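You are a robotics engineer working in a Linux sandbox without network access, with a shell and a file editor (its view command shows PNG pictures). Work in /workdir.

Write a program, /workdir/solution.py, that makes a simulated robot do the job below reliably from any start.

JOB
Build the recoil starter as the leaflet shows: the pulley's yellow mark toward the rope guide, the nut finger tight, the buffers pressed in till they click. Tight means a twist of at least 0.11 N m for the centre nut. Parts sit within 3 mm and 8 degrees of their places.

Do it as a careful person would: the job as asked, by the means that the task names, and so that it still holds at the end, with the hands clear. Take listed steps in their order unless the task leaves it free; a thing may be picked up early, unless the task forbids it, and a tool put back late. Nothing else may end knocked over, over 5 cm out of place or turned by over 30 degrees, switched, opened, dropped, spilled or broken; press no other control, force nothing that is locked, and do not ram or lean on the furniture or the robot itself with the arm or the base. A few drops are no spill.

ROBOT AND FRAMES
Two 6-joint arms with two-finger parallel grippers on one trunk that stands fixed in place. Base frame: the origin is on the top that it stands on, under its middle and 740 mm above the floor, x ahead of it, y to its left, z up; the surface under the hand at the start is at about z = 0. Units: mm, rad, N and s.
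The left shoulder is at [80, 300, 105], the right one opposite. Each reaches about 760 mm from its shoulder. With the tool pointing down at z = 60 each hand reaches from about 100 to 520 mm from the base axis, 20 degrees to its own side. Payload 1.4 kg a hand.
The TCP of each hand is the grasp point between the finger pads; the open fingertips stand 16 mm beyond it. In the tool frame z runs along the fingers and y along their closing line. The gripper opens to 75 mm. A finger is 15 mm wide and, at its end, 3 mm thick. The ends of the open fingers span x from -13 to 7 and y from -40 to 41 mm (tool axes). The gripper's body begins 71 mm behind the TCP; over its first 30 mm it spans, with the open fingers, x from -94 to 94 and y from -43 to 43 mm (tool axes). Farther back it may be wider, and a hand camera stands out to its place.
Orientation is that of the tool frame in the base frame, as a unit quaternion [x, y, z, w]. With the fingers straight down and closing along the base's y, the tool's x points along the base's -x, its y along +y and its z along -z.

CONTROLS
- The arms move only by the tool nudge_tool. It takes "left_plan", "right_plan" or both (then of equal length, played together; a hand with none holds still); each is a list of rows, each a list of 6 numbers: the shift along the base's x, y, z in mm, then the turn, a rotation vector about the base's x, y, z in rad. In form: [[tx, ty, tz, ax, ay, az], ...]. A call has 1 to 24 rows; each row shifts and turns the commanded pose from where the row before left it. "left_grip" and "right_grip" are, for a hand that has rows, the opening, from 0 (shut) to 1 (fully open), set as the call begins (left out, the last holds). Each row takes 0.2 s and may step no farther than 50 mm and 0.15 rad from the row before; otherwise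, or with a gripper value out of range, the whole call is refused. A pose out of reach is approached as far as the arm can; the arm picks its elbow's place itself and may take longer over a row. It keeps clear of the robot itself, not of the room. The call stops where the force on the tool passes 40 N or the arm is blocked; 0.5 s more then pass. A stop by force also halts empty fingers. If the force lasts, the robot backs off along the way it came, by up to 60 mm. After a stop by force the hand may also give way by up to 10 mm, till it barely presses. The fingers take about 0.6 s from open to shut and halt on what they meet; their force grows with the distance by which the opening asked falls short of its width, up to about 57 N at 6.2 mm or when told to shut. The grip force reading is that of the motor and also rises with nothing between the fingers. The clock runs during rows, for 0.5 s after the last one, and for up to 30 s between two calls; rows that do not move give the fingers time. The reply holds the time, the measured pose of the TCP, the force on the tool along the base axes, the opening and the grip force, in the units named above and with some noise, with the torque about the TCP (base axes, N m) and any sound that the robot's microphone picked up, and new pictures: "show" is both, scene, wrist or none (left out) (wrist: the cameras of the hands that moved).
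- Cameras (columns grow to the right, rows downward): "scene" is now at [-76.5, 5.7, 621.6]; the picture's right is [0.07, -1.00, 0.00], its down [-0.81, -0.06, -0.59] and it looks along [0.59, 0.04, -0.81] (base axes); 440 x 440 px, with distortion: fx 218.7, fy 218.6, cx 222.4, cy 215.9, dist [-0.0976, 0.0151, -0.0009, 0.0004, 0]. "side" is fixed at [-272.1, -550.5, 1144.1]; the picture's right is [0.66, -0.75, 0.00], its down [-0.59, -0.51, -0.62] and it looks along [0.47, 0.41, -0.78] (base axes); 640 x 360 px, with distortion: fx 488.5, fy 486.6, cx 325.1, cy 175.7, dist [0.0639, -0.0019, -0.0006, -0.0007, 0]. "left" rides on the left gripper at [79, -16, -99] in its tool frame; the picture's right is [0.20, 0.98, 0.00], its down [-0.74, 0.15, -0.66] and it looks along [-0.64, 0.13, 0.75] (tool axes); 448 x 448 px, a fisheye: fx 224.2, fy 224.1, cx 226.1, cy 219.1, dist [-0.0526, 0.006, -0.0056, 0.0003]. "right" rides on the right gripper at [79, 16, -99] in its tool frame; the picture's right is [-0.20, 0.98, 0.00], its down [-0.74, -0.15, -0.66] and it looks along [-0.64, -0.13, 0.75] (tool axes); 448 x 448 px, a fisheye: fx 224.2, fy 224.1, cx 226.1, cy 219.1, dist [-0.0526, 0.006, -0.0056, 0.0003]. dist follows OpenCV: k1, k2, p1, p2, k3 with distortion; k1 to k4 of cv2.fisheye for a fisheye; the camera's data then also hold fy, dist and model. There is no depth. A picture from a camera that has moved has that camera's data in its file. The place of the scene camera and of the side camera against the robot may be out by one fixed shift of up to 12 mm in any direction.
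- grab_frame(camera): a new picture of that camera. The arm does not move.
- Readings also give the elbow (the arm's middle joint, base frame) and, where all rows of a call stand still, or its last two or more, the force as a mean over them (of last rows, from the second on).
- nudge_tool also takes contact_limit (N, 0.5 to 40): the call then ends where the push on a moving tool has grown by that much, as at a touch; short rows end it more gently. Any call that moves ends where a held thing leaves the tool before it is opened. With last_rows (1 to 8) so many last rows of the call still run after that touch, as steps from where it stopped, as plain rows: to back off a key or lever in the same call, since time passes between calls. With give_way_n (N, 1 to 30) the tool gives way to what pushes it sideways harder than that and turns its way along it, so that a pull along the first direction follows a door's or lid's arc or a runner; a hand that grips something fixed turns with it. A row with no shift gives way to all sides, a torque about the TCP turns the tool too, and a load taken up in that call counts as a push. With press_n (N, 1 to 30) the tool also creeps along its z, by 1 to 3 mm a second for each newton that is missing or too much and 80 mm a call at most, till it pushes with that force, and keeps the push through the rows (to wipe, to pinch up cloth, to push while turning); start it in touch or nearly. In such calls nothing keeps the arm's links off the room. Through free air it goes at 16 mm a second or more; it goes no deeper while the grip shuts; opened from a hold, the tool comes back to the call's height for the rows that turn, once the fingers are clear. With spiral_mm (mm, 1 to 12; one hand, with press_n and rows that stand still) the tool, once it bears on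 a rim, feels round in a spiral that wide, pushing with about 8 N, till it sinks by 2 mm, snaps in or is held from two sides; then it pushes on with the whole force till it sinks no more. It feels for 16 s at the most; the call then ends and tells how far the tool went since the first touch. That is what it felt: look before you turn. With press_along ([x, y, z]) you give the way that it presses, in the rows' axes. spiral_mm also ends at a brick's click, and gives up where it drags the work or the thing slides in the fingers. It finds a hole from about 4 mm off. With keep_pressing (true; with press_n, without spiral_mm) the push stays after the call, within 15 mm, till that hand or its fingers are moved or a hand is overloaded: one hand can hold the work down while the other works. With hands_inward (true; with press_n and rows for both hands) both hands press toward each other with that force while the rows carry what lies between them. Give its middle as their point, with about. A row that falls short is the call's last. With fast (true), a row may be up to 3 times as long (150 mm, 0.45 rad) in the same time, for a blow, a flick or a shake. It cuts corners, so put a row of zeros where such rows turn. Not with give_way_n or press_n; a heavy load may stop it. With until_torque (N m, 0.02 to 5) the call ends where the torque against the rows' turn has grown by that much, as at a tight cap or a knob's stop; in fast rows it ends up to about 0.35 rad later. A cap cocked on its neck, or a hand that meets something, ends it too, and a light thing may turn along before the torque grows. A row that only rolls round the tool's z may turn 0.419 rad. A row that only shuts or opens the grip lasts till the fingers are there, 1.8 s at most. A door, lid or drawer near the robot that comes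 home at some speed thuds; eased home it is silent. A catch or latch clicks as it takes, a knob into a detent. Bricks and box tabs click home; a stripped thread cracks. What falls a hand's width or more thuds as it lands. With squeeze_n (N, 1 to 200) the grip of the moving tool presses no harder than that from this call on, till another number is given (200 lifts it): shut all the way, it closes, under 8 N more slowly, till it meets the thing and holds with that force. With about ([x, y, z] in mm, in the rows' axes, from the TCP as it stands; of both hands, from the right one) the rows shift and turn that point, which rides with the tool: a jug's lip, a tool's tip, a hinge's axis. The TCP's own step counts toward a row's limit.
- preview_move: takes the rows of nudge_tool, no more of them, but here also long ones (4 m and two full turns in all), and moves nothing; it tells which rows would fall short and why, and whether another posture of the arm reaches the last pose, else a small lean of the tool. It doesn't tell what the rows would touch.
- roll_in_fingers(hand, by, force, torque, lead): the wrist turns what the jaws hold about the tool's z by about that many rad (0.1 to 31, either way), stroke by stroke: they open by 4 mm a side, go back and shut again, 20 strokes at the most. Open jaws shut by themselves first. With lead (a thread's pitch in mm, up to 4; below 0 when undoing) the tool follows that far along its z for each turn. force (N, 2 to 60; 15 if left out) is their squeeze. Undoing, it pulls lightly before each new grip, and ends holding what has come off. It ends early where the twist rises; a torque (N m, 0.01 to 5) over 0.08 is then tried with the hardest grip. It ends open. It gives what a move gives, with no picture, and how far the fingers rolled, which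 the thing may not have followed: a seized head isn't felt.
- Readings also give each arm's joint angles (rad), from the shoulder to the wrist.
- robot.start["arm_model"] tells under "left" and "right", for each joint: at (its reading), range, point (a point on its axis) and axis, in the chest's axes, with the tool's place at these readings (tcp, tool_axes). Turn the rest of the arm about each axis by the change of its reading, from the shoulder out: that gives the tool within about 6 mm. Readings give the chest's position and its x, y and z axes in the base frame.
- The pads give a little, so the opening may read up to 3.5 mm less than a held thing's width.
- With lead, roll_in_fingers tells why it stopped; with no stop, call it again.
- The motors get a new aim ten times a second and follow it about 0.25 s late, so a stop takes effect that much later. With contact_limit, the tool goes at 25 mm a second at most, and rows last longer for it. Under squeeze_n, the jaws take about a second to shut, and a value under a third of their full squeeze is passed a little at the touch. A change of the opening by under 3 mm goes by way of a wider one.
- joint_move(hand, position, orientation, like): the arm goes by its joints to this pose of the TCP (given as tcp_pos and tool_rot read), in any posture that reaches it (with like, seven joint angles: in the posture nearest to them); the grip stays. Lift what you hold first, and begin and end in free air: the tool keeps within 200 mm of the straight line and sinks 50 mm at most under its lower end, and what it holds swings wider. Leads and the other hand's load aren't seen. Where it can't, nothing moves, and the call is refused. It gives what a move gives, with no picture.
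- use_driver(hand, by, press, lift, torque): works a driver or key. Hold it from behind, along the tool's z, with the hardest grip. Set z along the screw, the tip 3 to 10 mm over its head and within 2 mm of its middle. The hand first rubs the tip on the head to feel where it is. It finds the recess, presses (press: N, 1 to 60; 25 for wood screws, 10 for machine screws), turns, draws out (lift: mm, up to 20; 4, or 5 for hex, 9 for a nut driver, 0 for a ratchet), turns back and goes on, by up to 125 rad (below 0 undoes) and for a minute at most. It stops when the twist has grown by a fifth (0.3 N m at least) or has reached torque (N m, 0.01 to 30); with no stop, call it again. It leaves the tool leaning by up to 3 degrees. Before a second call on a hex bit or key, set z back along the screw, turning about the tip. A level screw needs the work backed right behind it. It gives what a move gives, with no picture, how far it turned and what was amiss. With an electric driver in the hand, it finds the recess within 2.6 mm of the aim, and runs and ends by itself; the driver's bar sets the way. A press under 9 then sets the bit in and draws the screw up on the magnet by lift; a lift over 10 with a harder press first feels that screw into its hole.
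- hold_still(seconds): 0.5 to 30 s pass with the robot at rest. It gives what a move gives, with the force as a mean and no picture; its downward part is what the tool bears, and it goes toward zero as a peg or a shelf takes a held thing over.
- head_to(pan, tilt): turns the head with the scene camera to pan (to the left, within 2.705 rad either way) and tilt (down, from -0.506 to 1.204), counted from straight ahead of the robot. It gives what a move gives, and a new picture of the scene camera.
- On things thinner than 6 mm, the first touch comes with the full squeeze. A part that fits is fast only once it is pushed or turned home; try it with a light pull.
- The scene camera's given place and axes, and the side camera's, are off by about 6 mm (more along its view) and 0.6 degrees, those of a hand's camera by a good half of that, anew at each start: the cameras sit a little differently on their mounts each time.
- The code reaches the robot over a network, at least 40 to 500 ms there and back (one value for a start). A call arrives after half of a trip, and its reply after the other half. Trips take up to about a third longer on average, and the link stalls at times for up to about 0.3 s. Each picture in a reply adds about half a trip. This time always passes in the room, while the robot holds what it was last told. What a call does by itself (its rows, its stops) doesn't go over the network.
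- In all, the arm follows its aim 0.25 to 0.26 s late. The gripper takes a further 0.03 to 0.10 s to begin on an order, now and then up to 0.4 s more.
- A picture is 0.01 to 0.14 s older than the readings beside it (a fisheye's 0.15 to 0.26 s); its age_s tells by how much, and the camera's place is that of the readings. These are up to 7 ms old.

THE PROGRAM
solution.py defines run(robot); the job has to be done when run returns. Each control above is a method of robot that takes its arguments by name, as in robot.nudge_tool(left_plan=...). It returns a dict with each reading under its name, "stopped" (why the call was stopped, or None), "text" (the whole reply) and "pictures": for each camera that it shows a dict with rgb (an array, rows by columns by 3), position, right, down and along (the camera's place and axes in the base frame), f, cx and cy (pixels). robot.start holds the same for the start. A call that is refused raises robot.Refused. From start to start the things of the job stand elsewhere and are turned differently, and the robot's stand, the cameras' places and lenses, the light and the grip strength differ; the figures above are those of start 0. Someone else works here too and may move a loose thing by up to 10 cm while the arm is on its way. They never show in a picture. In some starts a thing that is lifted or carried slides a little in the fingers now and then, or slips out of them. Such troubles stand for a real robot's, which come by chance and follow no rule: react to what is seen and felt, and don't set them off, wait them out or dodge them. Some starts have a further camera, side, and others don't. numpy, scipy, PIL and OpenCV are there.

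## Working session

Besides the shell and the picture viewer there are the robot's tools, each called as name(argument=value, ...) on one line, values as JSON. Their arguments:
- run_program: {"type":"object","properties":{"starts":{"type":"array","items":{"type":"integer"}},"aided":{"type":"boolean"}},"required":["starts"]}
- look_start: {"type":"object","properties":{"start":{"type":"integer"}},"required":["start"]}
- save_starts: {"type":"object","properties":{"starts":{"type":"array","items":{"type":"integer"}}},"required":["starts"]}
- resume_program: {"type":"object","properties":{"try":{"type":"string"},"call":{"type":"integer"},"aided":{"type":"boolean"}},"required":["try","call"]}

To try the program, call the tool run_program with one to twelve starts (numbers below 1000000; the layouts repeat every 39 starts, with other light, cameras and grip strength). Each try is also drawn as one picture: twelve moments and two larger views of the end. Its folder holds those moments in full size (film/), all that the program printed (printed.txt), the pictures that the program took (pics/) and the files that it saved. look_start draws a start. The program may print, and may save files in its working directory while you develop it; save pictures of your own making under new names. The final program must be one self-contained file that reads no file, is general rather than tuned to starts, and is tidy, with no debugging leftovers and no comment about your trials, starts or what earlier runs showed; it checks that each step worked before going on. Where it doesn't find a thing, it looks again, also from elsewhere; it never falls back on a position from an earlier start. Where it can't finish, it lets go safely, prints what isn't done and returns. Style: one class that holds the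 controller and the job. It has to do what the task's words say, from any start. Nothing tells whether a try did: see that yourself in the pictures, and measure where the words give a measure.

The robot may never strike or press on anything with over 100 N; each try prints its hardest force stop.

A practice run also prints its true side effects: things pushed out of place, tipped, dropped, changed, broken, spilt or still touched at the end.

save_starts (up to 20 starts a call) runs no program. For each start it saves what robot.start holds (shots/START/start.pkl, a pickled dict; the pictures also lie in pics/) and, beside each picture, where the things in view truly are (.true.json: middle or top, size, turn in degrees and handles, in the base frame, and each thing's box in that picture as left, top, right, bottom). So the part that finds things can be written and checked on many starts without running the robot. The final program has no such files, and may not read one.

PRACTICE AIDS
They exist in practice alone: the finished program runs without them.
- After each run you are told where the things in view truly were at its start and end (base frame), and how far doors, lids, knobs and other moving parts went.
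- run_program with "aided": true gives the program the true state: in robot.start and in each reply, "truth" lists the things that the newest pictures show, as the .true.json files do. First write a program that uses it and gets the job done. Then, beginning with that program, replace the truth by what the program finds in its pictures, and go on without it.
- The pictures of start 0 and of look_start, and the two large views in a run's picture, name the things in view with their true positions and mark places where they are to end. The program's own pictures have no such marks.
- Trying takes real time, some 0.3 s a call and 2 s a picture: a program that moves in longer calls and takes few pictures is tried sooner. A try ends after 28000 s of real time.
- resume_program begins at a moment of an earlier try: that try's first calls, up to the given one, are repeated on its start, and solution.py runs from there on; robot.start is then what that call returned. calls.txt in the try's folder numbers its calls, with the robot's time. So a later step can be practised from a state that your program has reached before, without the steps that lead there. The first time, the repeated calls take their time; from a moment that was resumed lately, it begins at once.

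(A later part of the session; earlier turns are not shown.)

```bash
cd /workdir; cat src/f_finding.py src/g_grasps.py
```

```text
# ---------------------------------------------------------------- finding things on the bench

CELL = 2.0
GOOD_FIT = 0.3


def middle_of(kind, pose):
    return carry(pose, BODY[kind].middle)


def resting(kind, rest, yaw, spot):
    """The pose of a thing that lies in that way and heading, with its middle over the spot."""
    pose = turn(yaw * Z) @ rest
    pose[:3, 3] = spot - np.r_[middle_of(kind, pose)[:2], carry(pose, BODY[kind].corners)[:, 2].min()]
    return pose


def headings(kind, rest, step):
    """Headings, about a step apart, in which a thing that lies in that way looks different."""
    period = 2 * np.pi / (KIND[kind].order if abs(rest[2, 2]) > 0.9 else 1 + KIND[kind].reversible)
    return np.linspace(0, period, int(np.ceil(period / step - 0.01)), endpoint=False)


def ground(points, things):
    """The height of the bench, or of the flat things on it, under each point."""
    flat_points = points.reshape(-1, 3)
    heights = np.zeros(len(flat_points))
    for blocks, pose in things:
        near = np.flatnonzero(np.linalg.norm(flat_points[:, :2] - pose[:2, 3], axis=1) < 120)
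        for block in blocks:
            top = carry(pose, (block[2] + block[5] - 0.1) * Z)
            level = top[2] - (flat_points[near, :2] - top[:2]) @ pose[:2, 2] / pose[2, 2]
            on = distances(room_of([([block], pose)]), np.c_[flat_points[near, :2], level])[0] < 0
            heights[near[on]] = np.maximum(heights[near[on]], level[on] + 0.1)
    return heights.reshape(points.shape[:-1])


def mosaic(views, points, others):
    """The colours of a grid of points, each from the views that show it best."""
    coarse = points[::3, ::3]
    total, weights = np.zeros(points.shape, np.float32), np.full(points.shape[:2], 1e-20, np.float32)
    for view in views:
        ray = view.pose[:3, 3] - coarse
        weight = 250 * ray[..., 2] ** 2 / np.linalg.norm(ray, axis=-1) ** 3
        near = weight > 0.13
        near[near] = visible(view, coarse[near], others)
        weight = ndimage.binary_erosion(near, border_value=1) * weight ** 7
        weight = np.kron(weight, np.ones((3, 3)))[:points.shape[0], :points.shape[1]]
        for window in ndimage.find_objects(np.uint8(weight > 0)):
            total[window] += colours_at(view, points[window])[0] * weight[window][..., None]
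            weights[window] += weight[window]
    return np.where(weights[..., None] > 1e-12, total / weights[..., None], WOOD).astype(np.float32)


@functools.lru_cache(maxsize=None)
def stencil(kind, yaw):
    """A filter that answers to the thing's footprint and against the band round it."""
    body = BODY[kind]
    band = 3 if body.radius < 20 else 5
    half = CELL * (int(body.radius / CELL) + band + 2)
    points = carry(turn(-yaw * Z), grid((-half, -half), (half + 1, half + 1), CELL)) + body.middle * [1, 1, 0]
    inner = np.any([inside(body, points + z * Z) for z in (0.7, 5)], axis=0)
    if body.radius < 20:
        inner = ndimage.binary_fill_holes(inner)
    outer = ndimage.binary_dilation(inner, iterations=band + 2) & ~ndimage.binary_dilation(inner, iterations=2)
    return np.float32(inner / inner.sum() - outer / outer.sum())


def likely_places(kind, rgb, free, count):
    """Cells of a mosaic, each with a heading, where the colours suggest the thing."""
    colour = BODY[kind].colour
    like = likeness(rgb, "grey" if colour == "black" or kind == "disc" else colour)
    if kind == "shim board":
        like = np.maximum(like, likeness(rgb, "steel"))
    yaws = headings(kind, np.eye(4), 15 * DEG) if kind in FLAT_THINGS else [0.0]
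    answers = np.array([cv2.filter2D(like, -1, stencil(kind, yaw)) for yaw in yaws])
    best = answers.max(0) * free
    peaks = np.argwhere((best == ndimage.maximum_filter(best, int(0.4 * BODY[kind].radius) + 2)) & (best > 0.12))
    peaks = sorted(map(tuple, peaks), key=lambda cell: -best[cell])[:count]
    return [(cell, yaws[answers[(..., *cell)].argmax()]) for cell in peaks]


def best_views(views, kind, point, others, count=3):
    """The nearest views that show the surroundings of the point from above."""
    radius = 0.5 * BODY[kind].radius
    around = point + radius * np.array([X, -X, Y, -Y, 0.3 * Z])
    ranked = []
    for view in views:
        ray = view.pose[:3, 3] - point
        distance = np.linalg.norm(ray)
        if distance < 330 + 4 * radius + 0.4 * ray[2] and ray[2] > 0.42 * distance:
            share = visible(view, around, others).mean()
            if share > 0.7:
                ranked.append((distance ** 1.5 / np.sqrt(ray[2]) / share, view))
    return [view for _, view in sorted(ranked, key=lambda pair: pair[0])[:count]]


def match(kind, spot, yaw, views, others, floors):
    """The pose, among all the ways in which the thing can lie at the spot, that fits the views best."""
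    body = BODY[kind]
    level, loose = spread(8, 8, 2, 0.6, 0.6, 20), spread(3, 3, 3, 9, 9, 9)
    scale = views[0].focal[0] / np.linalg.norm(views[0].pose[:3, 3] - spot)
    reach = np.array([3, 2.2, 1.6, 1.2]) * max(1.2, scale * (1.2 + body.radius / 30))
    starts = [resting(kind, rest, angle, spot) for rest in KIND[kind].rests
              for angle in ([yaw] if body.radius > 70 else headings(kind, rest, KIND[kind].step))]
    rough = sorted((fit(body, pose, views[:2], level, reach, others) for pose in starts), key=lambda f: -f.score)
    fits = [(1.0, fit(body, f.pose, views, level, (3, 2, 2, 1.5), others)) for f in rough[:4]]
    if len(views) > 1:
        fits += [(0.9, fit(body, f.pose, views, loose, (4, 3, 3, 2, 2, 1.5, 1.5), others)) for f in rough[:3]]
    for trust, found in fits:
        corners = carry(found.pose, body.corners)
        floating = max((corners[:, 2] - ground(corners, floors)).min(), -corners[:, 2].min())
        found.score *= trust * ramp(floating, 10, 3)
    return max((found for _, found in fits), key=lambda f: f.score)


def refit(kind, pose, views, others, thoroughly):
    """The best fit of a thing near the pose in which it is expected."""
    fits = [fit(BODY[kind], pose, views, spread(3, 3, 1.5, 1, 1, 5), others=others)]
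    for angle in (0, -15, 15, -30, 30)[:thoroughly * (5 if KIND[kind].order == 1 else 1)]:
        fits.append(fit(BODY[kind], pose @ turn(angle * DEG * Z), views, spread(3, 3, 3, 4, 4, 12), (9, 6, 4, 3, 2, 1.5), others))
        fits[-1].score *= 0.92
    return max(fits, key=lambda f: f.score)


def overlap(a, b):
    """Whether two finds are the same thing on the bench."""
    small, large = sorted(BODY[find.kind].radius for find in (a, b))
    apart = np.linalg.norm((middle_of(a.kind, a.pose) - middle_of(b.kind, b.pose))[:2])
    if a.kind in FLAT_THINGS or b.kind in FLAT_THINGS:
        return a.kind in FLAT_THINGS and b.kind in FLAT_THINGS and apart < 0.8 * large
    return apart < 0.75 * large


# ---------------------------------------------------------------- grasps, and ways from one place to another

STEEPEST = 36 * DEG
PERCH_LEAN, PERCH_LIFT = 15.5 * DEG, 3.0


def grasps(centre, width, reach, pitches, spins=(0,), frame=np.eye(4)):
    """Ways to hold a part round a centre, with the fingertips reaching that far past it."""
    found = []
    for spin, pitch in itertools.product(np.array(spins) * DEG, np.array(pitches) * DEG):
        depth = max(2.5, (reach - 5.5 * abs(np.sin(pitch))) / np.cos(pitch))
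        pose = shift(*centre) @ frame @ turn(spin * Z) @ turn(-pitch * Y) @ DOWN @ shift(-0.7, 0, depth - TIP)
        found.append(SimpleNamespace(pose=pose, width=width, cost=pitch ** 2))
    return found


def symmetries(kind):
    """The turns that leave a part looking the same."""
    flips = [np.eye(4)] + [shift(z=2 * BODY[kind].middle[2]) @ UPSIDE_DOWN] * KIND[kind].reversible
    return np.array([turn(angle * Z) @ flip for flip in flips
                     for angle in np.linspace(0, 2 * np.pi, KIND[kind].order, endpoint=False)])


SLANTS, STEEP = (-24, -12, 0, 12, 24, 36), (-54, 54)
GRASPS = {
    "cassette": grasps((0, 0, 7), 52, 4, SLANTS, [*range(-40, 41, 20), *range(140, 221, 20)]),
    "disc": grasps((0, 0, 0.75), 52, 4.5, SLANTS),
    "pulley": grasps((0, 0, 19), 54, 5, SLANTS, range(0, 360, 20)),
    "pawl": grasps((-2.3, 11, 4), 8, 2.5, (0,), [90], inverse(PAWL_ON_BACK))
    + grasps((-1, 11.3, 4), 8, 2.5, (-15, 15), [90], inverse(PAWL_ON_BACK))
    + grasps((-3.3, 5.8, 6), 24.5, 3.2, SLANTS[:5], (15.4, 195.4))
    + grasps((-0.4, 6.6, 6), 24.5, 3.2, SLANTS[1:4], (15.4, 195.4)),
    "bush": grasps((0, 0, 6), 19.8, 4, SLANTS) + grasps((0, 0, 5), 19.8, 6, STEEP),
    "retainer": grasps((0, 0, 8.5), 21, 4.5, SLANTS),
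    "nut": grasps((0, 0, 8), 13.9, 5, SLANTS, [90]) + grasps((0, 0, 6.5), 16, 6, STEEP),
    "guide": grasps((0, 0, 13), 15, 5, SLANTS) + grasps((0, 0, 11), 20, 5, STEEP, [90]) + grasps((0, 0, 11), 15, 6, STEEP),
    "baffle": [g for a in range(0, 90, 15)
               for g in grasps(carry(turn(a * DEG * Z), (0, 46.85, 10)), 4.1, 5.5, SLANTS[1:], (a, a + 180))],
    "buffer": grasps((0, 0, 17), 19, 4.5, SLANTS) + grasps((0, 0, 16.5), 19, 6, STEEP)
    + grasps((0, 0, 14), 19, 5.5, (-36, 0, 36), frame=UPSIDE_DOWN),
}


def eased(tools, steepest, pivot, lift):
    """Tool poses that lie too flat are raised: tipped about the pivot, and lifted by so much for each radian."""
    axis = tools[..., :3, 2]
    excess = np.clip(np.arccos(np.clip(-axis[..., 2], -1, 1)) - steepest, 0, 20 * DEG)
    tips = np.tile(np.eye(4), (*excess.shape, 1, 1))
    turns = unit(np.cross(axis, -Z)) * excess[..., None]
    tips[..., :3, :3] = Rotation.from_rotvec(turns.reshape(-1, 3)).as_matrix().reshape(*excess.shape, 3, 3)
    tips[..., :3, 3] = pivot - tips[..., :3, :3] @ pivot + lift * excess[..., None] * Z
    return tips @ tools


def leaving(kind, role, pose, tools):
    """The tool poses from which a part, once let go, falls into its pose on the bench, on a perch or in its seat."""
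    if role == "bench":
        return eased(tools, STEEPEST, middle_of(kind, pose), 0.6 * BODY[kind].radius)
    if role == "perch":
        return eased(tools, np.pi / 2 - PERCH_LEAN, carry(pose, -5 * Z), PERCH_LIFT / PERCH_LEAN)
    return shift(z=KIND[kind].drop) @ tools


def strain(hand, tools, lift, error):
    """How awkward the arm finds these tool poses and those a lift above them; infinite if out of reach."""
    q = np.array([true_joints(hand, shift(z=up) @ tools, error) for up in (0, lift)])
    over = np.maximum(q[..., 3] - PITCH_LIMIT, 0)
    q[..., 3] = np.minimum(q[..., 3], PITCH_LIMIT - 0.05)
    spare = leeway(q).min(0)
    cost = 0.02 / np.maximum(spare, 0.05) + 0.5 * (1 + tools[..., 2, 2]) + 10 * over[0] + 4 * over[1]
    return np.where((spare > 0.05) & (over[0] < 0.16) & (over[1] < 0.28), cost, np.inf)


def crowding(room, tool, width, leaving):
    """How cramped a grasp is (infinite if the hand has no room), and the opening with which to come or go."""
    options, tool = [], shift(z=3.0 * (tool[2, 2] > -0.5)) @ tool
    for margin in (12, 8, 5, 1.5)[:3 + leaving]:
        balls = hand_balls(round(width + margin))
        clear = min(clearances(room, balls, shift(z=up) @ tool).min() for up in (1.5, 8, 18))
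        bulk = clearances(room, balls[balls[:, 2] < -20], tool).min()
        cost = 3 / margin + 1 / min(clear, 4) + 2 / (bulk + 1) - 0.5
        options.append((cost if clear > 0.3 and bulk > 1 else np.inf, width + max(margin, 4)))
        if clear > 4 or clear < -6:
            break
    return min(options)


def cheapest_chain(take, leave, goals):
    """The cheapest series of transfers (from, hold, to) from place 0 to a goal, given costs by place and hold."""
    cost, chains = np.r_[0, np.full(len(take) - 1, np.inf)], [[] for _ in take]
    for _ in range(4):
        holding = cost[:, None] + take
        reached, source = holding.min(0) + leave, holding.argmin(0)
        chains = [chains[source[hold]] + [(source[hold], hold, place)] if reached[place, hold] < cost[place] else chains[place]
                  for place, hold in enumerate(reached.argmin(1))]
        cost = np.minimum(cost, reached.min(1))
    best = min(goals, key=lambda place: cost[place])
    return cost[best], chains[best]
```

```bash
cd /workdir; cat src/m_control.py
```

```text
# ---------------------------------------------------------------- the robot and the job

TRAVEL_HEIGHT, HOVER = 135.0, 25.0
SQUEEZE = 35
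ARM_SCATTER = spread(0.55, 0.55, 0.55, 0.13, 0.13, 0.13)
TRANSFER = 3.0
FEELERS = [(0.0, 0.0)] + [(r * np.cos(a), r * np.sin(a)) for r in (1.3, 2.6) for a in np.array([0, 2, 4, 1, 3, 5]) * np.pi / 3]


class Trouble(Exception):
    """A step has not worked."""


class NoWay(Trouble):
    """A move cannot be made; nothing has moved."""


class StarterBuilder:
    def __init__(self, robot):
        self.robot, self.reply = robot, robot.start
        self.error = {hand: USUAL_ERROR for hand in HANDS}
        self.sightings = {hand: [] for hand in HANDS}
        self.bias = {hand: np.zeros(3) for hand in HANDS}
        self.mount = dict(MOUNT)
        self.command = {hand: self.reading(hand) for hand in HANDS}
        self.housing = self.held = self.working = None
        self.calibrated = False
        self.leaflet = [shift(x) @ LEAFLET for x in (-70, -35, 0, 35, 70)]
        self.things = [SimpleNamespace(kind=kind, pose=None, score=0.0, fitted=False)
                       for kind in KIND for _ in range(KIND[kind].count)]

    # ------------------------------------------------------------ moving

    def reading(self, hand):
        pose = shift(*(self.reply[hand + "_tcp_pos"] - self.bias[hand]))
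        pose[:3, :3] = Rotation.from_quat(self.reply[hand + "_tool_rot"]).as_matrix()
        return pose

    def tool(self, hand):
        return self.to_world(hand, self.reading(hand))

    def to_world(self, hand, pose):
        return true_tool(hand, backward(hand, pose), self.error[hand])

    def joints(self, hand, pose):
        return true_joints(hand, pose, self.error[hand])

    def to_read(self, hand, pose):
        q = self.joints(hand, tipped(hand, pose, self.error[hand]))
        if leeway(q) < 0:
            raise NoWay("a pose is out of reach")
        return forward(hand, q)

    def gap(self, hand):
        return self.reply[hand + "_finger_gap"]

    def send(self, hand, path, gap=None, stride=40.0, rest=1, **options):
        """Commands the poses (as the motors read them) one after the other. Gives why it stopped, if it did."""
        rows = []
        for pose in path:
            step = step_between(self.command[hand], pose)
            count = int(max(np.linalg.norm(step[:3]) / stride, np.linalg.norm(step[3:]) / 0.145)) + 1
            rows += [(step / count).tolist()] * count
            self.command[hand] = pose
        rows += [[0.0] * 6] * rest
        if gap is not None:
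            options[hand + "_grip"] = float(np.clip(gap / FULL_GAP, 0, 1))
        for first in range(0, len(rows), 24):
            self.reply = self.robot.nudge_tool(**{hand + "_plan": rows[first:first + 24]}, **options)
            if self.reply["stopped"]:
                self.command[hand] = self.reading(hand)
                return self.reply["stopped"]
        return None

    def move(self, hand, pose, **options):
        return self.send(hand, [self.to_read(hand, pose)], **options)

    def lag(self, hand, pose):
        """The step from the tool to that pose, reckoned at the held part or else at the fingertips."""
        focus = self.held.pose if self.held else shift(z=TIP)
        return step_between(self.tool(hand) @ focus, tipped(hand, pose, self.error[hand]) @ focus)

    def trim(self, hand, lag):
        """Makes the next commands allow for this lag. Small turns are left alone: the wrist sticks."""
        if np.linalg.norm(lag[3:]) > 0.022:
            self.command[hand] = self.reading(hand)
        else:
            self.command[hand] = shift(*-lag[:3] * (0.7 + 0.3 * ramp(abs(lag[:3]), 1, 3))) @ self.command[hand]

    def descend(self, hand, goal, heights, tolerance, up=Z):
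        """Comes down through free air to these heights over the goal. Never turning back, the joints lag steadily."""
        for height in [*heights, *heights[-1:] * 4]:
            self.move(hand, shift(*height * up) @ goal, stride=6)
            lag = self.lag(hand, shift(*height * up) @ goal)
            if height == heights[-1]:
                if lag[2] < -3.5:
                    raise Trouble("something is in the hand's way")
                if np.linalg.norm(lag[:2]) < tolerance and lag[2] > -1:
                    return
                lag[2] *= lag[2] < -1
            self.trim(hand, lag)

    def lower(self, hand, goal, height, deepest=-3.0, up=Z):
        """Goes down from that height over the goal till the tool is held up. Gives the height at which it stays."""
        aim, stalls = height, 0
        height = -self.lag(hand, goal)[2]
        while stalls < 2 and height > deepest and height - aim < 16:
            step = 3 if stalls else np.clip(height - deepest, 2.5, 10)
            aim -= step
            self.move(hand, shift(*max(aim, 0) * up + min(aim, 0) * Z) @ goal, stride=4)
            lag = self.lag(hand, goal)
            DEBUG('   lower', aim, -lag / UNITS, self.reply[hand + '_wrist_force'], self.reply['stopped'])
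            stalls, height = (stalls + 1) * (height + lag[2] < 0.3 * step), -lag[2]
            if not stalls:
                self.trim(hand, np.r_[0.7 * (lag[:3] + height * up), 0, 0, 0])
        return height

    def set_gap(self, hand, gap, **options):
        self.send(hand, [], gap, rest=3, **options)

    def room(self, hand, without=()):
        """What the hand has to keep clear of."""
        things = [(BULK["bench"], np.eye(4)), (BULK["pole"], np.eye(4))]
        things += [(BULK["arm base"], shift(*arm_base(h)[:2])) for h in HANDS]
        if hand:
            things.append(([box(110, 70, -280, TIP)], self.tool(OTHER[hand])))
        if self.housing is not None:
            things.append((BULK["housing"] + BULK["surroundings"], self.housing))
            things += [(BULK["leaflet"], self.housing @ pose) for pose in self.leaflet]
        return room_of(things + [(BULK[t.kind], t.pose) for t in self.things if t.pose is not None
                                 and not any(t is other for other in without)])

    def travel(self, hand, goal, gap=None):
        """Takes the hand up, over everything on the bench and down to the goal."""
        if self.working == OTHER[hand]:
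            self.park(self.working)
        self.working = hand
        room, balls = self.room(hand), hand_balls(round(max(self.gap(hand), gap or 0)))
        if self.held:
            room = self.room(hand, [self.held.part])
            load = carry(self.held.pose, BODY[self.held.part.kind].corners[::3])
            balls = np.vstack([balls, np.c_[load, np.zeros(len(load))]])
        routes = []
        for height, reach in [(-50, 600), (75, 600)] + list(itertools.product((TRAVEL_HEIGHT, 175), (600, 340, 240, 110))):
            path = route(hand, self.tool(hand), tipped(hand, goal, self.error[hand]), height, reach, self.error[hand])
            clear = np.array([clearances(room, balls, pose) for pose in path])
            gone = np.r_[0, np.cumsum([extent(a, b, 0) for a, b in zip(path, path[1:])])][:, None]
            wanted = np.minimum(np.minimum(clear[0] + 0.3 * gone, clear[-1] + 0.3 * (gone[-1] - gone)) - 2, 16)
            routes.append(((clear - wanted).min(), clear[1:].min(), path))
            if routes[-1][0] >= 0:
                break
        spare, least, path = max(routes, key=lambda r: r[0])
        if spare < 0 and least < 2:
            raise NoWay("there is no clear way")
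        stopped = self.send(hand, [self.to_read(hand, pose) for pose in path[1:]], gap)
        if stopped:
            raise Trouble("stopped on the way: " + stopped)
        self.trim(hand, self.lag(hand, goal))

    def try_travel(self, hand, goal):
        try:
            self.travel(hand, goal, FULL_GAP)
        except NoWay:
            return False
        return True

    def park(self, hand, bearing=1.0):
        self.working = None
        self.travel(hand, within_reach(hand, [bearing * SIDE[hand], 130, 160, 0.3, 0, 0], 0.08, self.error[hand]))
        self.working = None

    def viewpoint(self, hand, point, distance, pitch=0.0, lean=0.0, roll=0.0):
        """A pose within reach, as near as may be to one that has the point that far ahead of the fingers."""
        bearing = heading(point - arm_base(hand))
        for _ in range(4):
            axes = posture(hand, bearing, 0, 0, pitch, lean, roll)[:3, :3]
            wrist = point - axes @ (WRIST_TO_TCP + distance * Z) - arm_base(hand)
            bearing = heading(wrist)
        aim = [bearing, np.hypot(*wrist[:2]), point[2] - distance * axes[2, 2], pitch, lean, roll]
        return within_reach(hand, aim, 0.08, self.error[hand])

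    # ------------------------------------------------------------ looking and calibrating

    def camera(self, hand, q, error=None):
        return true_tool(hand, q, self.error[hand] if error is None else error) @ self.mount[hand]

    def place_view(self, view):
        """Gives the view its place in the world, and what the hand itself hides in it."""
        view.pose = self.camera(view.hand, view.q)
        view.tool = view.pose @ inverse(self.mount[view.hand])
        view.blockers = [(FINGER[side], view.tool @ shift(y=side * view.gap / 2)) for side in (-1, 1)]
        return view

    def snapshot(self, hand):
        view = make_view(self.robot.grab_frame(camera=hand)["pictures"][hand])
        read = view.pose @ inverse(MOUNT[hand])
        self.bias[hand] += 0.3 * np.clip(self.reading(hand)[:3, 3] - read[:3, 3], -1, 1)
        view.hand, view.q, view.gap = hand, backward(hand, read), self.gap(hand)
        return balanced(self.place_view(view))

    def look(self, hand):
        """A new picture from the hand's camera. Where it shows the housing, it corrects the arm's model too.

        Its drift is the small displacement of the housing that the model leaves in this posture.
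        """
        view = self.snapshot(hand)
        load = [(BODY[self.held.part.kind], view.tool @ self.held.pose)] if self.held else []
        others = load + [(body, pose) for body, pose in self.others()[1:] if body.radius > 20]
        found = fit(HOUSING, self.housing, [view], spread(2, 2, 2, 0.6, 0.6, 0.6), (6, 4, 3, 2, 1.5), others)
        view.drift = np.eye(4)
        if self.note_housing(view, found):
            found = fit(HOUSING, self.housing, [view], ARM_SCATTER, (4, 3, 2, 1.5), others)
            view.drift = found.pose @ inverse(self.housing)
            if self.fitted("pulley") and extent(view.pose, self.housing, 0) < 270:
                self.follow_pulley(view, load)
        return view

    def follow_pulley(self, view, load):
        """The pulley turns freely on its shaft: notes how it stands now, with the pawls that are on it."""
        pulley = self.fitted("pulley")[0]
        pawls = [t for t in self.things if t.kind == "pawl" and t.pose is not None and extent(t.pose, pulley.pose, 0) < 36]
        others = load + self.others(pulley, *pawls) + [(BODY["pawl"], t.pose) for t in pawls]
        expected = view.drift @ pulley.pose
        found = max((fit(BODY["pulley"], expected @ turn(angle * DEG * Z), [view], spread(0.5, 0.5, 0.3, 0.1, 0.1, 4),
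                         others=others, anchor=expected) for angle in (0, -7, 7)), key=lambda f: f.score)
        motion = pulley.pose @ turn(step_between(expected, found.pose)[5] * Z) @ inverse(pulley.pose)
        for thing in [pulley, *pawls]:
            thing.pose = motion @ thing.pose
        DEBUG('  pulley', found.score, step_between(expected, found.pose) / UNITS, 'sd', np.linalg.inv(found.information + spread(.5, .5, .3, .1, .1, 40))[5, 5] ** .5 / DEG, 'yaw', heading(pulley.pose[:, 0]) / DEG, TRUE(self, 'pulley'))

    def note_housing(self, view, found):
        DEBUG('  housing', view.hand, *([found.score, found.count, step_between(self.housing, found.pose) / UNITS] if found else []))
        if not found or found.score < 0.27 or found.count < 80:
            return False
        self.sightings[view.hand].append(sighting(view, found))
        self.adjust_arm(view.hand)
        self.place_view(view)
        return True

    def adjust_arm(self, hand):
        """Fits the arm's errors, and with the first arm the housing's place too, to its sightings of the housing."""
        sightings = self.sightings[hand]
        del sightings[14:-10]
        weights = [np.linalg.cholesky(np.linalg.inv(2 * doubt + np.linalg.inv(ARM_SCATTER))).T for _, _, doubt in sightings]

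        def unpacked(x):
            slide = x[-3:] * [200, 200, 1] * (not self.calibrated)
            return USUAL_ERROR + x[:-3] * ERROR_SIZE, stepped(self.housing, np.insert(slide, 2, np.zeros(3)))

        def misfit(x):
            error, housing = unpacked(x)
            return np.concatenate([x] + [weight @ step_between(self.camera(hand, q, error) @ seen, housing)
                                         for weight, (q, seen, _) in zip(weights, sightings)])

        first = np.r_[(self.error[hand] - USUAL_ERROR) / ERROR_SIZE, 0, 0, 0]
        self.error[hand], self.housing = unpacked(robust_solution(misfit, first))

    def find_mount(self, hand, views):
        """Finds how the camera sits on the hand, from where its pictures show the open fingers."""
        view = SimpleNamespace(**vars(views[0]))
        view.rgb = np.uint8(np.percentile([v.rgb for v in views], 85, axis=0))
        view.pose, view.blockers = MOUNT[hand], []
        found = max((fit(OPEN_JAWS, shift(*depth * MOUNT[hand][:3, 2]), [view], spread(5, 5, 5, 0.1, 0.1, 0.1),
                         (20, 14, 10, 6, 4, 3, 2, 1.5)) for depth in (-12, -6, 0, 6, 12)), key=lambda f: f.score)
        DEBUG('mount', hand, found.score, step_between(np.eye(4), found.pose) / UNITS)
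        self.mount[hand] = inverse(found.pose) @ MOUNT[hand]

    def find_housing(self):
        """Finds the housing with the head's camera, then with the nearer hand's."""
        picture = self.robot.start["pictures"]["scene"]
        for pan in (0.0, 0.7, -0.7, None):
            for point in red_patches(make_view(picture)):
                hand = "left" if point[1] > 0 else "right"
                self.travel(hand, self.viewpoint(hand, point, 150, 0.3))
                view = self.snapshot(hand)
                found = housing_in(view, point)
                if found and found.score > 0.27:
                    self.housing = shift(*found.pose[:2, 3]) @ turn(heading(found.pose[:, 0]) * Z)
                    self.note_housing(view, found)
                    return hand
            if pan is not None:
                picture = self.robot.head_to(pan=pan, tilt=0.95)["pictures"]["scene"]
        raise Trouble("the housing is nowhere to be seen")

    def calibrate(self, hand):
        """Finds an arm's errors from pictures of the housing, taken with the wrist at many angles."""
        views, middle = [], carry(self.housing, FLOOR * Z)
        for distance, *angles in ((150, 15, 0, 0), (135, 15, 0, 80), (125, 10, 0, -90), (125, 35, 0, 0),
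                                  (125, 12, 22, -20), (125, 12, -22, 20), (105, 0, 0, 100)):
            if self.try_travel(hand, self.viewpoint(hand, middle, distance, *np.array(angles) * DEG)):
                views.append(self.snapshot(hand))
                found = housing_in(views[-1], middle)
                if found:
                    found.pose = min((found.pose @ quarter for quarter in QUARTERS), key=lambda pose: extent(pose, self.housing))
                    self.note_housing(views[-1], found)
        if len(self.sightings[hand]) < 4:
            raise Trouble("the housing cannot be made out")
        self.find_mount(hand, views)
        self.adjust_arm(hand)
        views = [self.place_view(view) for view in views]
        if not self.calibrated:
            self.housing = max((self.housing @ quarter for quarter in QUARTERS),
                               key=lambda pose: sum(notch_evidence(view, pose) for view in views))
        fits = [fit(HOUSING, self.housing, [view], spread(5, 5, 5, 2, 2, 2), (7, 5, 3, 2, 1.5, 1.5)) for view in views]
        self.sightings[hand] = [sighting(view, found) for view, found in zip(views, fits) if found.score > 0.27]
        self.adjust_arm(hand)
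        self.calibrated = True
        return views

    def survey(self, hand, earlier, count, height):
        """Pictures of the arm's side of the bench, from where they add most to the earlier ones."""
        points = carry(self.housing, grid(*WORK_AREA * 0.88, 22.0, 5.0).reshape(-1, 3))
        near, far = (np.linalg.norm((points - arm_base(h))[:, :2], axis=1) for h in (hand, OTHER[hand]))
        points = points[(90 < near) & (near < np.minimum(far + 40, 680))]

        def sharpness(view):
            ray = view.pose[:3, 3] - points
            scale = view.focal[0] * np.sqrt(ray[:, 2] / np.linalg.norm(ray, axis=1) ** 3)
            return 0.85 * ramp(scale, 0.3, 0.8) * visible(view, points, [(HOUSING, self.housing)])

        options, chosen, views = [], [], []
        for bearing, reach, roll in itertools.product(np.arange(-1.5, 1.6, 0.25), (130, 220, 310, 400), (-1.9, 0, 1.9)):
            pose = within_reach(hand, [bearing, reach, height, 0.15, 0, roll], 0.08, self.error[hand])
            if clearances(self.room(hand), hand_balls(FULL_GAP), pose).min() > 30:
                view = SimpleNamespace(**{**vars(earlier[0]), "hand": hand, "q": self.joints(hand, pose)})
                options.append(((roll, bearing * roll), pose, sharpness(self.place_view(view))))
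        need = np.prod([1 - sharpness(view) for view in earlier], axis=0)
        for _ in range(min(count, len(options))):
            chosen.append(options.pop(np.argmax([need @ option[2] for option in options])))
            need = need * (1 - chosen[-1][2])
        for _, pose, _ in sorted(chosen, key=lambda option: option[0]):
            if self.try_travel(hand, pose):
                views.append(self.look(hand))
        return views

    def find_leaflet(self, views):
        """Narrows down where the leaflet may stand."""
        foot = carry(self.housing @ LEAFLET, np.c_[np.linspace(-270, 270, 9), np.full(9, 30), np.zeros(9)])
        views = sorted(views, key=lambda view: -visible(view, foot).sum())[:6]
        found = max((fit(SHEET, self.housing @ pose, views, spread(30, 30, 2, 1, 1, 4), (20, 15, 10, 7, 5, 3, 2))
                     for pose in self.leaflet), key=lambda f: f.score)
        DEBUG('leaflet', found.score, step_between(LEAFLET, inverse(self.housing) @ found.pose) / UNITS)
        if found.score > GOOD_FIT:
            self.leaflet = [inverse(self.housing) @ found.pose]

    def floors(self, kind=None):
        """The flat things on which a thing of that kind may lie."""
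        return [(BULK["housing"][:1] + BULK["housing"][3:4], self.housing)] + [
            (FLOORS[t.kind], t.pose) for t in self.things
            if t.kind in FLOORS and kind not in FLAT_THINGS and t.pose is not None and (t.fitted or t.kind in FLAT_THINGS)]

    def screens(self):
        """The large things that can hide a part, as (body, pose)."""
        columns = [(COLUMN, shift(*foot[:2])) for foot in (np.zeros(3), *map(arm_base, HANDS))]
        return columns + self.others() + [(SHEET, self.housing @ self.leaflet[len(self.leaflet) // 2])]

    def take_stock(self, views, wanted=None):
        """Checks the loose things against new pictures, and seeks in them the wanted kind and what is missing."""
        points = carry(self.housing, grid(*WORK_AREA, CELL))
        behind = carry(inverse(self.screens()[-1][1]), points)
        free = (abs(behind[..., 0]) > 225) | (behind[..., 2] > 4)
        for kinds in (FLAT_THINGS, [kind for kind in KIND if kind not in FLAT_THINGS]):
            loose = [t for t in self.things if t.kind in kinds and not t.fitted]
            screens, finds = self.screens(), []
            if kinds is not FLAT_THINGS:
                points[..., 2] = ground(points, self.floors())
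            for thing in (t for t in loose if t.pose is not None):
                chosen = best_views(views, thing.kind, middle_of(thing.kind, thing.pose), screens)
                again = refit(thing.kind, thing.pose, chosen, screens, thing.kind == wanted) if chosen else thing
                if again.score > 0.7 * GOOD_FIT:
                    finds.append(SimpleNamespace(kind=thing.kind, pose=again.pose, score=again.score))
            sought = [kind for kind in kinds if kind == wanted
                      or sum(f.kind == kind and f.score > GOOD_FIT for f in finds) < sum(t.kind == kind for t in loose)]
            rgb = mosaic(views, points + 7 * Z, screens) if sought else None
            for kind in sought:
                for cell, yaw in likely_places(kind, rgb, free, KIND[kind].count + 4):
                    spot = points[cell]
                    chosen = best_views(views, kind, spot + 6 * Z, screens)
                    found = chosen and match(kind, spot, yaw + heading(self.housing[:, 0]), chosen, screens, self.floors(kind))
                    DEBUG('   cand', kind, spot, found and found.score)
                    if found and found.score > GOOD_FIT:
                        finds.append(SimpleNamespace(kind=kind, pose=found.pose, score=found.score))
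            taken = []
            for find in sorted(finds, key=lambda f: -f.score):
                thing = next((t for t in loose if t.kind == find.kind and not any(t is u for u in taken)), None)
                if thing and not any(overlap(find, other) for other in taken):
                    thing.pose, thing.score = find.pose, find.score
                    taken.append(thing)
            for thing in loose:
                if not any(thing is other for other in taken):
                    thing.pose = None
```

```bash
cd /workdir; cat src/n_handling.py src/p_job.py; cat mains/prep.py mains/t3.py; cat tools/debug_head.py; cat build
```

```text
    def nearer_hand(self, point):
        return min(HANDS, key=lambda hand: abs(np.linalg.norm((point - arm_base(hand))[:2]) - 250) - 40 * (hand == self.working))

    def views_of(self, point, distance, rolls=(-0.9, 0.9), hand=None):
        """Close pictures of a point from two sides."""
        hand, views = hand or self.nearer_hand(point), []
        for roll in sorted(rolls, key=lambda roll: abs(roll - posture_of(hand, self.tool(hand))[5])):
            for more, pitch in itertools.product((0, 30, 70), (0.1, 0.4)):
                pose = self.viewpoint(hand, point, distance + more, pitch, 0, roll)
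                if clearances(self.room(hand), hand_balls(FULL_GAP), pose).min() > 14 and self.try_travel(hand, pose):
                    views.append(self.look(hand))
                    break
        return [self.place_view(view) for view in views]

    def loose(self, kind):
        return [t for t in self.things if t.kind == kind and t.pose is not None and not t.fitted]

    def fitted(self, kind):
        return [t for t in self.things if t.kind == kind and t.fitted]

    def on_shaft(self, pose):
        return np.linalg.norm(pose[:2, 3] - self.housing[:2, 3]) < 5

    def locate(self, kind, near=None):
        """A loose part of that kind, just now seen from close by; the one near the point, if one is given."""
        for attempt in range(5):
            known = sorted(self.loose(kind), key=lambda t: -t.score)
            if near is None and known:
                near = middle_of(kind, known[0].pose)
            if near is None:
                views = []
                for hand in sorted(HANDS, key=lambda hand: hand != self.working):
                    views += self.views_of(carry(self.housing, FLOOR * Z), 130, [attempt % 3 - 1], hand)
                    views += self.survey(hand, views, 7, 120 + 50 * (attempt % 2))
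                self.take_stock(views, kind)
                continue
            self.take_stock(self.views_of(near, 45 + 0.5 * BODY[kind].radius), kind)
            for thing in sorted(self.loose(kind), key=lambda t: np.linalg.norm(middle_of(kind, t.pose) - near)):
                if np.linalg.norm(middle_of(kind, thing.pose) - near) < 45:
                    DEBUG('located', kind, thing.score, middle_of(kind, thing.pose), 'tilt', tilt_of(thing.pose) / DEG, TRUE(self, kind))
                    return thing
            if not self.loose(kind):
                self.take_stock(self.views_of(near, 150, (-1.7, 0, 1.7)), kind)
            near = None
        raise Trouble(f"no {kind} is to be found")

    # ------------------------------------------------------------ planning

    def free_spots(self, thing):
        """Clear spots on the bench: near the thing, between the arms, and handy for each arm."""
        points = carry(self.housing, grid((-340, -250), (340, 130), 15.0, 8.0).reshape(-1, 3))
        clear = distances(self.room(None, [thing]), points)[1:].min(0) - BODY[thing.kind].radius
        left, right = (np.linalg.norm((points - arm_base(hand))[:, :2], axis=1) for hand in HANDS)
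        between, spots = np.maximum(left, right), []
        cramped = np.where(clear > 8, 3 * np.maximum(75 - clear, 0), np.inf)
        for way in (np.linalg.norm(points - thing.pose[:3, 3], axis=1), between, between, abs(left - 280), abs(right - 280)):
            best = np.argmin(way + cramped)
            if np.isfinite(cramped[best]):
                spots.append(points[best] * [1, 1, 0])
                cramped[np.linalg.norm(points - points[best], axis=1) < 50] = np.inf
        return spots

    def base(self, kind):
        return self.fitted("pulley")[0].pose if kind == "pawl" else self.housing

    def seats(self, kind):
        """The poses in which a part of that kind is fitted, as far as they are free."""
        seats = [self.base(kind) @ seat for seat in SEATS[kind]]
        return [seat for seat in seats if all(extent(seat, t.pose, 0) > 5 for t in self.fitted(kind))]

    def next_seats(self, kind):
        """The last pawl has only its own hole to perch in, so the hole whose perches face the robot is left for it."""
        seats = self.seats(kind)
        return [min(seats, key=lambda seat: seat[:2, 1] @ seat[:2, 3])] if kind == "pawl" else seats

    def perches(self, kind):
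        """Where a pawl can stand between two grasps: in a hole of the pulley, with its tail swung out past the stop."""
        return [seat @ turn(-angle * DEG * Z) for seat in self.seats(kind) for angle in range(56, 165, 12)] if kind == "pawl" else []

    def plan(self, thing, seats):
        """The first of the transfers that bring a thing to one of the seats or, with none, to another spot."""
        kind, room, turns = thing.kind, self.room(None, [thing]), symmetries(thing.kind)
        holds = list(itertools.product(HANDS, GRASPS[kind]))
        in_part = np.array([turns @ grasp.pose for grasp in GRASPS[kind]])
        sunk = carry(thing.pose, BODY[kind].corners)[:, 2].min() - ground(middle_of(kind, thing.pose), self.floors(kind))
        places, tools, costs, gaps = [], ([], []), ([], []), {}

        def add(pose, role):
            places.append((pose, role))
            over_shaft = role != "bench" or self.on_shaft(pose)
            lift = KIND[kind].entry + 12 if over_shaft else HOVER
            for k, poses in enumerate((pose @ in_part, leaving(kind, role, pose, pose @ in_part))):
                tools[k].append(np.vstack([poses, poses]))
                cost = np.vstack([strain(hand, poses, lift, self.error[hand]) for hand in HANDS])
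                cost += [[grasp.cost * (1 if role == "bench" else 4) if k else TRANSFER] for _, grasp in holds]
                steep = tools[k][-1][..., 2, 2] < -0.7
                costs[k].append(np.where(steep | (role != "bench") if k else steep & (role != "seat"), cost, np.inf))

        def search(goals):
            least = [np.array([cost.min(1) for cost in side]) for side in costs]
            while True:
                total, chain = cheapest_chain(*least, goals)
                steps = [(k, place, hold, costs[k][place][hold].argmin())
                         for source, hold, target in chain for k, place in enumerate((source, target))]
                unchecked = [step for step in steps if step not in gaps]
                if not unchecked:
                    return total, steps
                for k, place, hold, way in unchecked:
                    cost, gaps[k, place, hold, way] = crowding(room, tools[k][place][hold, way], holds[hold][1].width, k)
                    costs[k][place][hold, way] += cost
                    least[k][place, hold] = costs[k][place][hold].min()

        add(shift(z=-sunk * (abs(sunk) < 3)) @ thing.pose, "bench")
        for role, poses in (("seat", seats), ("perch", seats and self.perches(kind))):
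            for pose in poses:
                add(pose, role)
        goals = range(1, len(seats) + 1)
        total, steps = search(goals) if seats else (np.inf, [])
        if total > (len(steps) + 1) * TRANSFER * 0.8:
            for spot, rest in itertools.product(self.free_spots(thing), KIND[kind].stands):
                for yaw in headings(kind, rest, 30 * DEG):
                    add(resting(kind, rest, yaw, spot), "bench")
            total, steps = search(goals or [k for k, (pose, _) in enumerate(places) if extent(pose, thing.pose, 0) > 40 + BODY[kind].radius])
        DEBUG('plan', kind, total, [(holds[h][0][0], int(p), places[p][1][0], int(h) % len(in_part), (posture_of(holds[h][0], tools[k][p][h, w])[3:] / DEG).round().astype(int).tolist(), gaps[k, p, h, w]) for k, p, h, w in steps])
        if not steps:
            raise NoWay(f"there is no way to take the {kind}")
        (_, _, hold, way), (_, place, _, other_way) = steps[:2]
        hand, grasp = holds[hold]
        spin = turns[other_way] @ inverse(turns[way])
        return SimpleNamespace(hand=hand, grasp=turns[way] @ grasp.pose, width=grasp.width, gaps=[gaps[step] for step in steps[:2]],
                               target=tools[1][place][hold, other_way] @ inverse(turns[way] @ grasp.pose),
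                               rest=places[place][0] @ spin, role=places[place][1], base=self.base(kind))

    # ------------------------------------------------------------ handling

    def others(self, *without):
        """What can hide a part in a close picture."""
        return [(HOUSING, self.housing), (SHAFT, self.housing)] + [
            (BODY[t.kind], t.pose) for t in self.things if t.fitted and not any(t is other for other in without)]

    def pick(self, thing, way):
        """Takes hold of a thing, after a last look at it, and lifts it."""
        hand, body = way.hand, BODY[thing.kind]
        self.travel(hand, shift(z=HOVER) @ thing.pose @ way.grasp, way.gaps[0])
        seen = fit(body, thing.pose, [self.look(hand)], spread(1.5, 1.5, 0.4, 0.3, 0.3, 2), (5, 4, 3, 2, 1.5), self.others(thing))
        DEBUG('hover', seen.score, seen.count, step_between(thing.pose, seen.pose) / UNITS)
        if seen.score < 0.5 * thing.score:
            raise Trouble(f"the {thing.kind} is no longer in its place")
        thing.pose = seen.pose
        self.descend(hand, thing.pose @ way.grasp, (15, 8), np.clip((way.gaps[0] - way.width) / 7, 0.7, 2))
        self.descend(hand, thing.pose @ way.grasp, (0,), 2.5)
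        in_tool = inverse(self.tool(hand)) @ thing.pose
        self.set_gap(hand, 0, squeeze_n=SQUEEZE)
        DEBUG('gripped', self.gap(hand), self.reply[hand + '_grip_force'], step_between(inverse(way.grasp), in_tool) / UNITS)
        in_tool[1, 3] = inverse(way.grasp)[1, 3]
        if not max(way.width - 4.5, 1) < self.gap(hand) < way.width + 2:
            self.let_go(hand, way.gaps[0])
            raise Trouble(f"the fingers have missed the {thing.kind}")
        self.held = SimpleNamespace(part=thing, hand=hand, pose=in_tool, gap=self.gap(hand))
        self.rise(hand, KIND[thing.kind].entry + 12 if self.on_shaft(thing.pose) else HOVER)

    def rise(self, hand, height):
        self.move(hand, within_reach(hand, posture_of(hand, shift(z=height) @ self.tool(hand)), 0.01, self.error[hand]), stride=10)

    def let_go(self, hand, gap):
        self.set_gap(hand, gap)
        self.held = None
        self.rise(hand, HOVER)

    def check_hold(self):
        """Looks how the part lies in the fingers."""
        held = self.held
        view = self.look(held.hand)
        in_tool = SimpleNamespace(**vars(view))
        back = inverse(view.tool)
        in_tool.pose, in_tool.blockers = back @ view.pose, [(body, back @ pose) for body, pose in view.blockers]
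        seen = fit(BODY[held.part.kind], held.pose, [in_tool], spread(0.7, 0.3, 0.5, 1, 1.5, 1.5), (5, 4, 3, 2, 1.5),
                   [(body, back @ pose) for body, pose in self.others(held.part)])
        DEBUG('in hand', seen.score, seen.count, step_between(held.pose, seen.pose) / UNITS, 'gap', self.gap(held.hand))
        if self.gap(held.hand) < max(held.gap - 3, 0.6 * held.gap):
            raise Trouble(f"the {held.part.kind} has slipped out of the fingers")
        held.pose = seen.pose
        return view

    def set_down(self, way):
        """Lays the held part on the bench."""
        hand, thing = way.hand, self.held.part
        goal = way.target @ inverse(self.held.pose)
        self.travel(hand, shift(z=HOVER) @ goal)
        self.descend(hand, goal, (6,), 4)
        self.move(hand, shift(z=self.lower(hand, goal, 6, 0)) @ goal)
        self.let_go(hand, way.gaps[1])
        thing.pose = way.rest

    def insert(self, way, slack):
        """Lowers the held part into its place, trying beside it where it is held up. Gives the tool's pose there."""
        hand, kind, up = way.hand, self.held.part.kind, way.target[:3, 2] / way.target[2, 2]
        height, leaning = KIND[kind].entry + KIND[kind].drop - (way.target - way.rest)[2, 3], np.hypot(*up[:2]) > 0.2
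        if leaning:
            self.travel(hand, shift(z=60) @ way.target @ inverse(self.held.pose))
            self.check_hold()
        self.travel(hand, shift(z=height + 12) @ way.target @ inverse(self.held.pose))
        for k, (x, y) in enumerate(FEELERS):
            if k % 2 == 0:
                target = self.check_hold().drift @ self.base(kind) @ inverse(way.base) @ way.target
            goal = shift(x, y) @ target @ inverse(self.held.pose)
            self.descend(hand, goal, (height + 7, height + 2.5), 0.6, up)
            height = self.lower(hand, goal, height + 2.5, -0.3 if leaning else -3, up)
            DEBUG('insert', kind, x, y, height)
            self.move(hand, shift(z=height + (1 if height < slack else 10)) @ goal, stride=6)
            if height < slack:
                return shift(z=height) @ goal
        raise Trouble(f"the {kind} does not go into its place")

    def release(self, way, tool):
        """Lets go of the inserted part. Fingers that lie over and under a pawl slide off along its tail."""
        hand, thing = way.hand, self.held.part
        thing.pose = self.base(thing.kind) @ inverse(way.base) @ way.rest
        if abs(way.target[2, 2]) > 0.98:
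            self.let_go(hand, way.gaps[1])
            return
        self.set_gap(hand, way.width + 5)
        self.held = None
        along = 22 * unit((way.target[:3, 1] - 0.1 * tool[:3, 2]) * [1, 1, 0])
        self.move(hand, shift(*along + 5 * Z) @ tool, stride=5)
        self.move(hand, shift(*along - 20 * tool[:3, 2] + HOVER * Z) @ tool)

    # ------------------------------------------------------------ the job

    def misfit(self, thing):
        """The free seat nearest to a thing, in the thing's own symmetry, and the step from there to the thing."""
        seat = min((seat @ spin for seat in self.seats(thing.kind) for spin in symmetries(thing.kind)),
                   key=lambda pose: extent(pose, thing.pose, 5))
        return seat, step_between(seat, thing.pose)

    def fit_part(self, kind):
        """Brings a part of that kind into a seat, and sees that it sits there."""
        near = None
        for _ in range(8):
            thing = self.locate(kind, near)
            seat, off = self.misfit(thing)
            if np.linalg.norm(off[:3]) < 10:
                DEBUG('   misfit', kind, off / UNITS)
            if np.linalg.norm(off[:3]) < 2.5 and np.linalg.norm(off[3:5]) < 6 * DEG and (KIND[kind].order > 4 or abs(off[5]) < 4.5 * DEG):
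                thing.pose, thing.fitted = seat, True
                DEBUG(CK(self))
                return
            way = self.plan(thing, self.next_seats(kind))
            self.pick(thing, way)
            if way.role == "bench":
                self.set_down(way)
            else:
                self.release(way, self.insert(way, 1.5 if way.role == "perch" else 2.5))
            near = middle_of(kind, thing.pose)



def prepare(b):
    V = []
    for h in HANDS: b.park(h, 0); b.park(h)
    first = b.find_housing()
    for h in (first, OTHER[first]):
        V += b.calibrate(h); V += b.survey(h, V, 7, 170)
        DEBUG(h, (b.error[h] - USUAL_ERROR) / ERROR_SIZE)
    V = [b.place_view(v) for v in V]
    pickle.dump(dict(views=[pack(v) for v in V], state={k: x for k, x in vars(b).items() if k not in ('robot', 'reply', 'snapshot')}), open('survey.pkl', 'wb'))
    b.find_leaflet(V); b.take_stock(V); DEBUG(CK(b))
def run(robot):
    R, b, resumed = begin(robot); b.calibrated = resumed
    try:
        if not resumed: prepare(b)
        for kind in ('cassette', 'disc', 'pulley', 'pawl', 'bush', 'retainer'):
            while len(b.fitted(kind)) < KIND[kind].count: b.fit_part(kind)
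        thing = b.locate('nut'); way = b.plan(thing, b.seats('nut')); b.pick(thing, way)
        b.way = way; DEBUG(CK(b))
        b.goal = b.insert(way, 10, ); b.look(way.hand); DEBUG(TRUE(b, 'nut')); DEBUG(CK(b))
    except Exception: print(traceback.format_exc()[-400:])
import pickle, time, traceback, glob, os
np.set_printoptions(precision=2, suppress=True, linewidth=200)
UNITS = np.array([1, 1, 1, DEG, DEG, DEG])
CALLS = [0, 0, 0.0]
_LOG = [None]
NAME={'spring cassette':'cassette','spring cover disc':'disc','rope pulley':'pulley','pawl':'pawl','friction bush':'bush','pawl retainer':'retainer','centre nut':'nut','rope guide':'guide','air baffle':'baffle','corner buffer':'buffer','shim board':'shim board','starter parts board':'parts board'}
def DEBUG(*a):
    if _LOG[0] is None:
        print(*a)
    else:
        print('[c%d p%d t%.0f]' % tuple(CALLS), *[('%.2f' % x if isinstance(x, float) else x) for x in a], file=_LOG[0], flush=True)
class Spy:
    def __init__(s, robot):
        s.r = robot; s.start = robot.start; s.Refused = robot.Refused; s.last_truth = robot.start.get('truth'); _LOG[0] = open('log.txt', 'w'); s.raw = open('raw.txt', 'w')
    def __getattr__(s, name):
        def f(**k):
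            o = getattr(s.r, name)(**k); CALLS[0] += 1; CALLS[1] += len(o.get('pictures') or {}); CALLS[2] = o.get('time_s', CALLS[2])
            s.last_truth = o.get('truth')
            print('#', CALLS[0], name, {a: (np.round(np.sum(b, 0), 2).tolist(), len(b)) if 'plan' in a else b for a, b in k.items()}, file=s.raw); print(o.get('text'), file=s.raw, flush=True)
            return o
        return f
def pack(v):
    d = {k: x for k, x in vars(v).items() if k not in ('blockers', 'rgb')}; d['png'] = cv2.imencode('.png', v.rgb)[1]; return d
def unpack(d):
    v = SimpleNamespace(**d); v.rgb = cv2.imdecode(v.png, 1); del v.png
    v.blockers = [(FINGER[side], v.tool @ shift(y=side * v.gap / 2)) for side in (-1, 1)]; return v
def CK(b, tag=''):
    state = {k: x for k, x in vars(b).items() if k not in ('robot', 'reply', 'snapshot', 'views')}
    pickle.dump(dict(state=state, calls=list(CALLS)), open('ck_%d_%.1f.pkl' % (CALLS[0], CALLS[2]), 'wb'))
    return 'CK %s cpu %.0f' % (tag, time.process_time())
def begin(robot):
    """A spied builder; on a resumed run, with the state of the newest checkpoint of that moment."""
    R = Spy(robot); t = robot.start['time_s']; b = StarterBuilder(R)
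    if t > 0:
        import base64, zlib; f = min(SAVED, key=lambda k: abs(k - t)); S = pickle.loads(zlib.decompress(base64.b64decode(SAVED[f])))
        vars(b).update(S['state']); CALLS[:] = S['calls']; DEBUG('resumed', f)
    snap = b.snapshot
    def snapshot(h):
        v = snap(h); v.truth = R.last_truth; v.call = CALLS[0]
        with open('views.pkl', 'ab') as o:
            d = pack(v); d['png'] = cv2.imencode('.webp', v.rgb, [cv2.IMWRITE_WEBP_QUALITY, 101])[1] if 0 else None
            d.update(n=len(R.shots), housing=b.housing); pickle.dump(d, o)
        R.shots.append(v); return v
    R.shots = []; b.snapshot = snapshot
    return R, b, t > 0
def TRUE(b, kind):
    return [(t['centre'], t['yaw'], t['tilt']) for t in (getattr(b.robot, 'last_truth', None) or []) if NAME.get(t['name']) == kind]
#!/bin/bash
# [CK="run:start:call ..."] ./build main.py : dev build with the given main;  ./build : final build
cd /workdir
if [ -n "$1" ]; then cat src/[a-y]_*.py tools/debug_head.py "$@" > solution.py
python3 - $CK >> solution.py <<'E'
import sys,glob,base64,zlib
d={}
for a in sys.argv[1:]:
    r,s,c=map(int,a.split(':')); f=glob.glob('runs/%03d_start%d/ck_%d_*'%(r,s,c))[0]; d[float(f.split('_')[-1][:-4])]=base64.b64encode(zlib.compress(open(f,'rb').read()))
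print('SAVED =',d)
E
else cat src/[a-z]_*.py | grep -v '^ *DEBUG(' > solution.py; fi
./py -c "compile(open('solution.py').read(),'s','exec')" && wc -l solution.py
```

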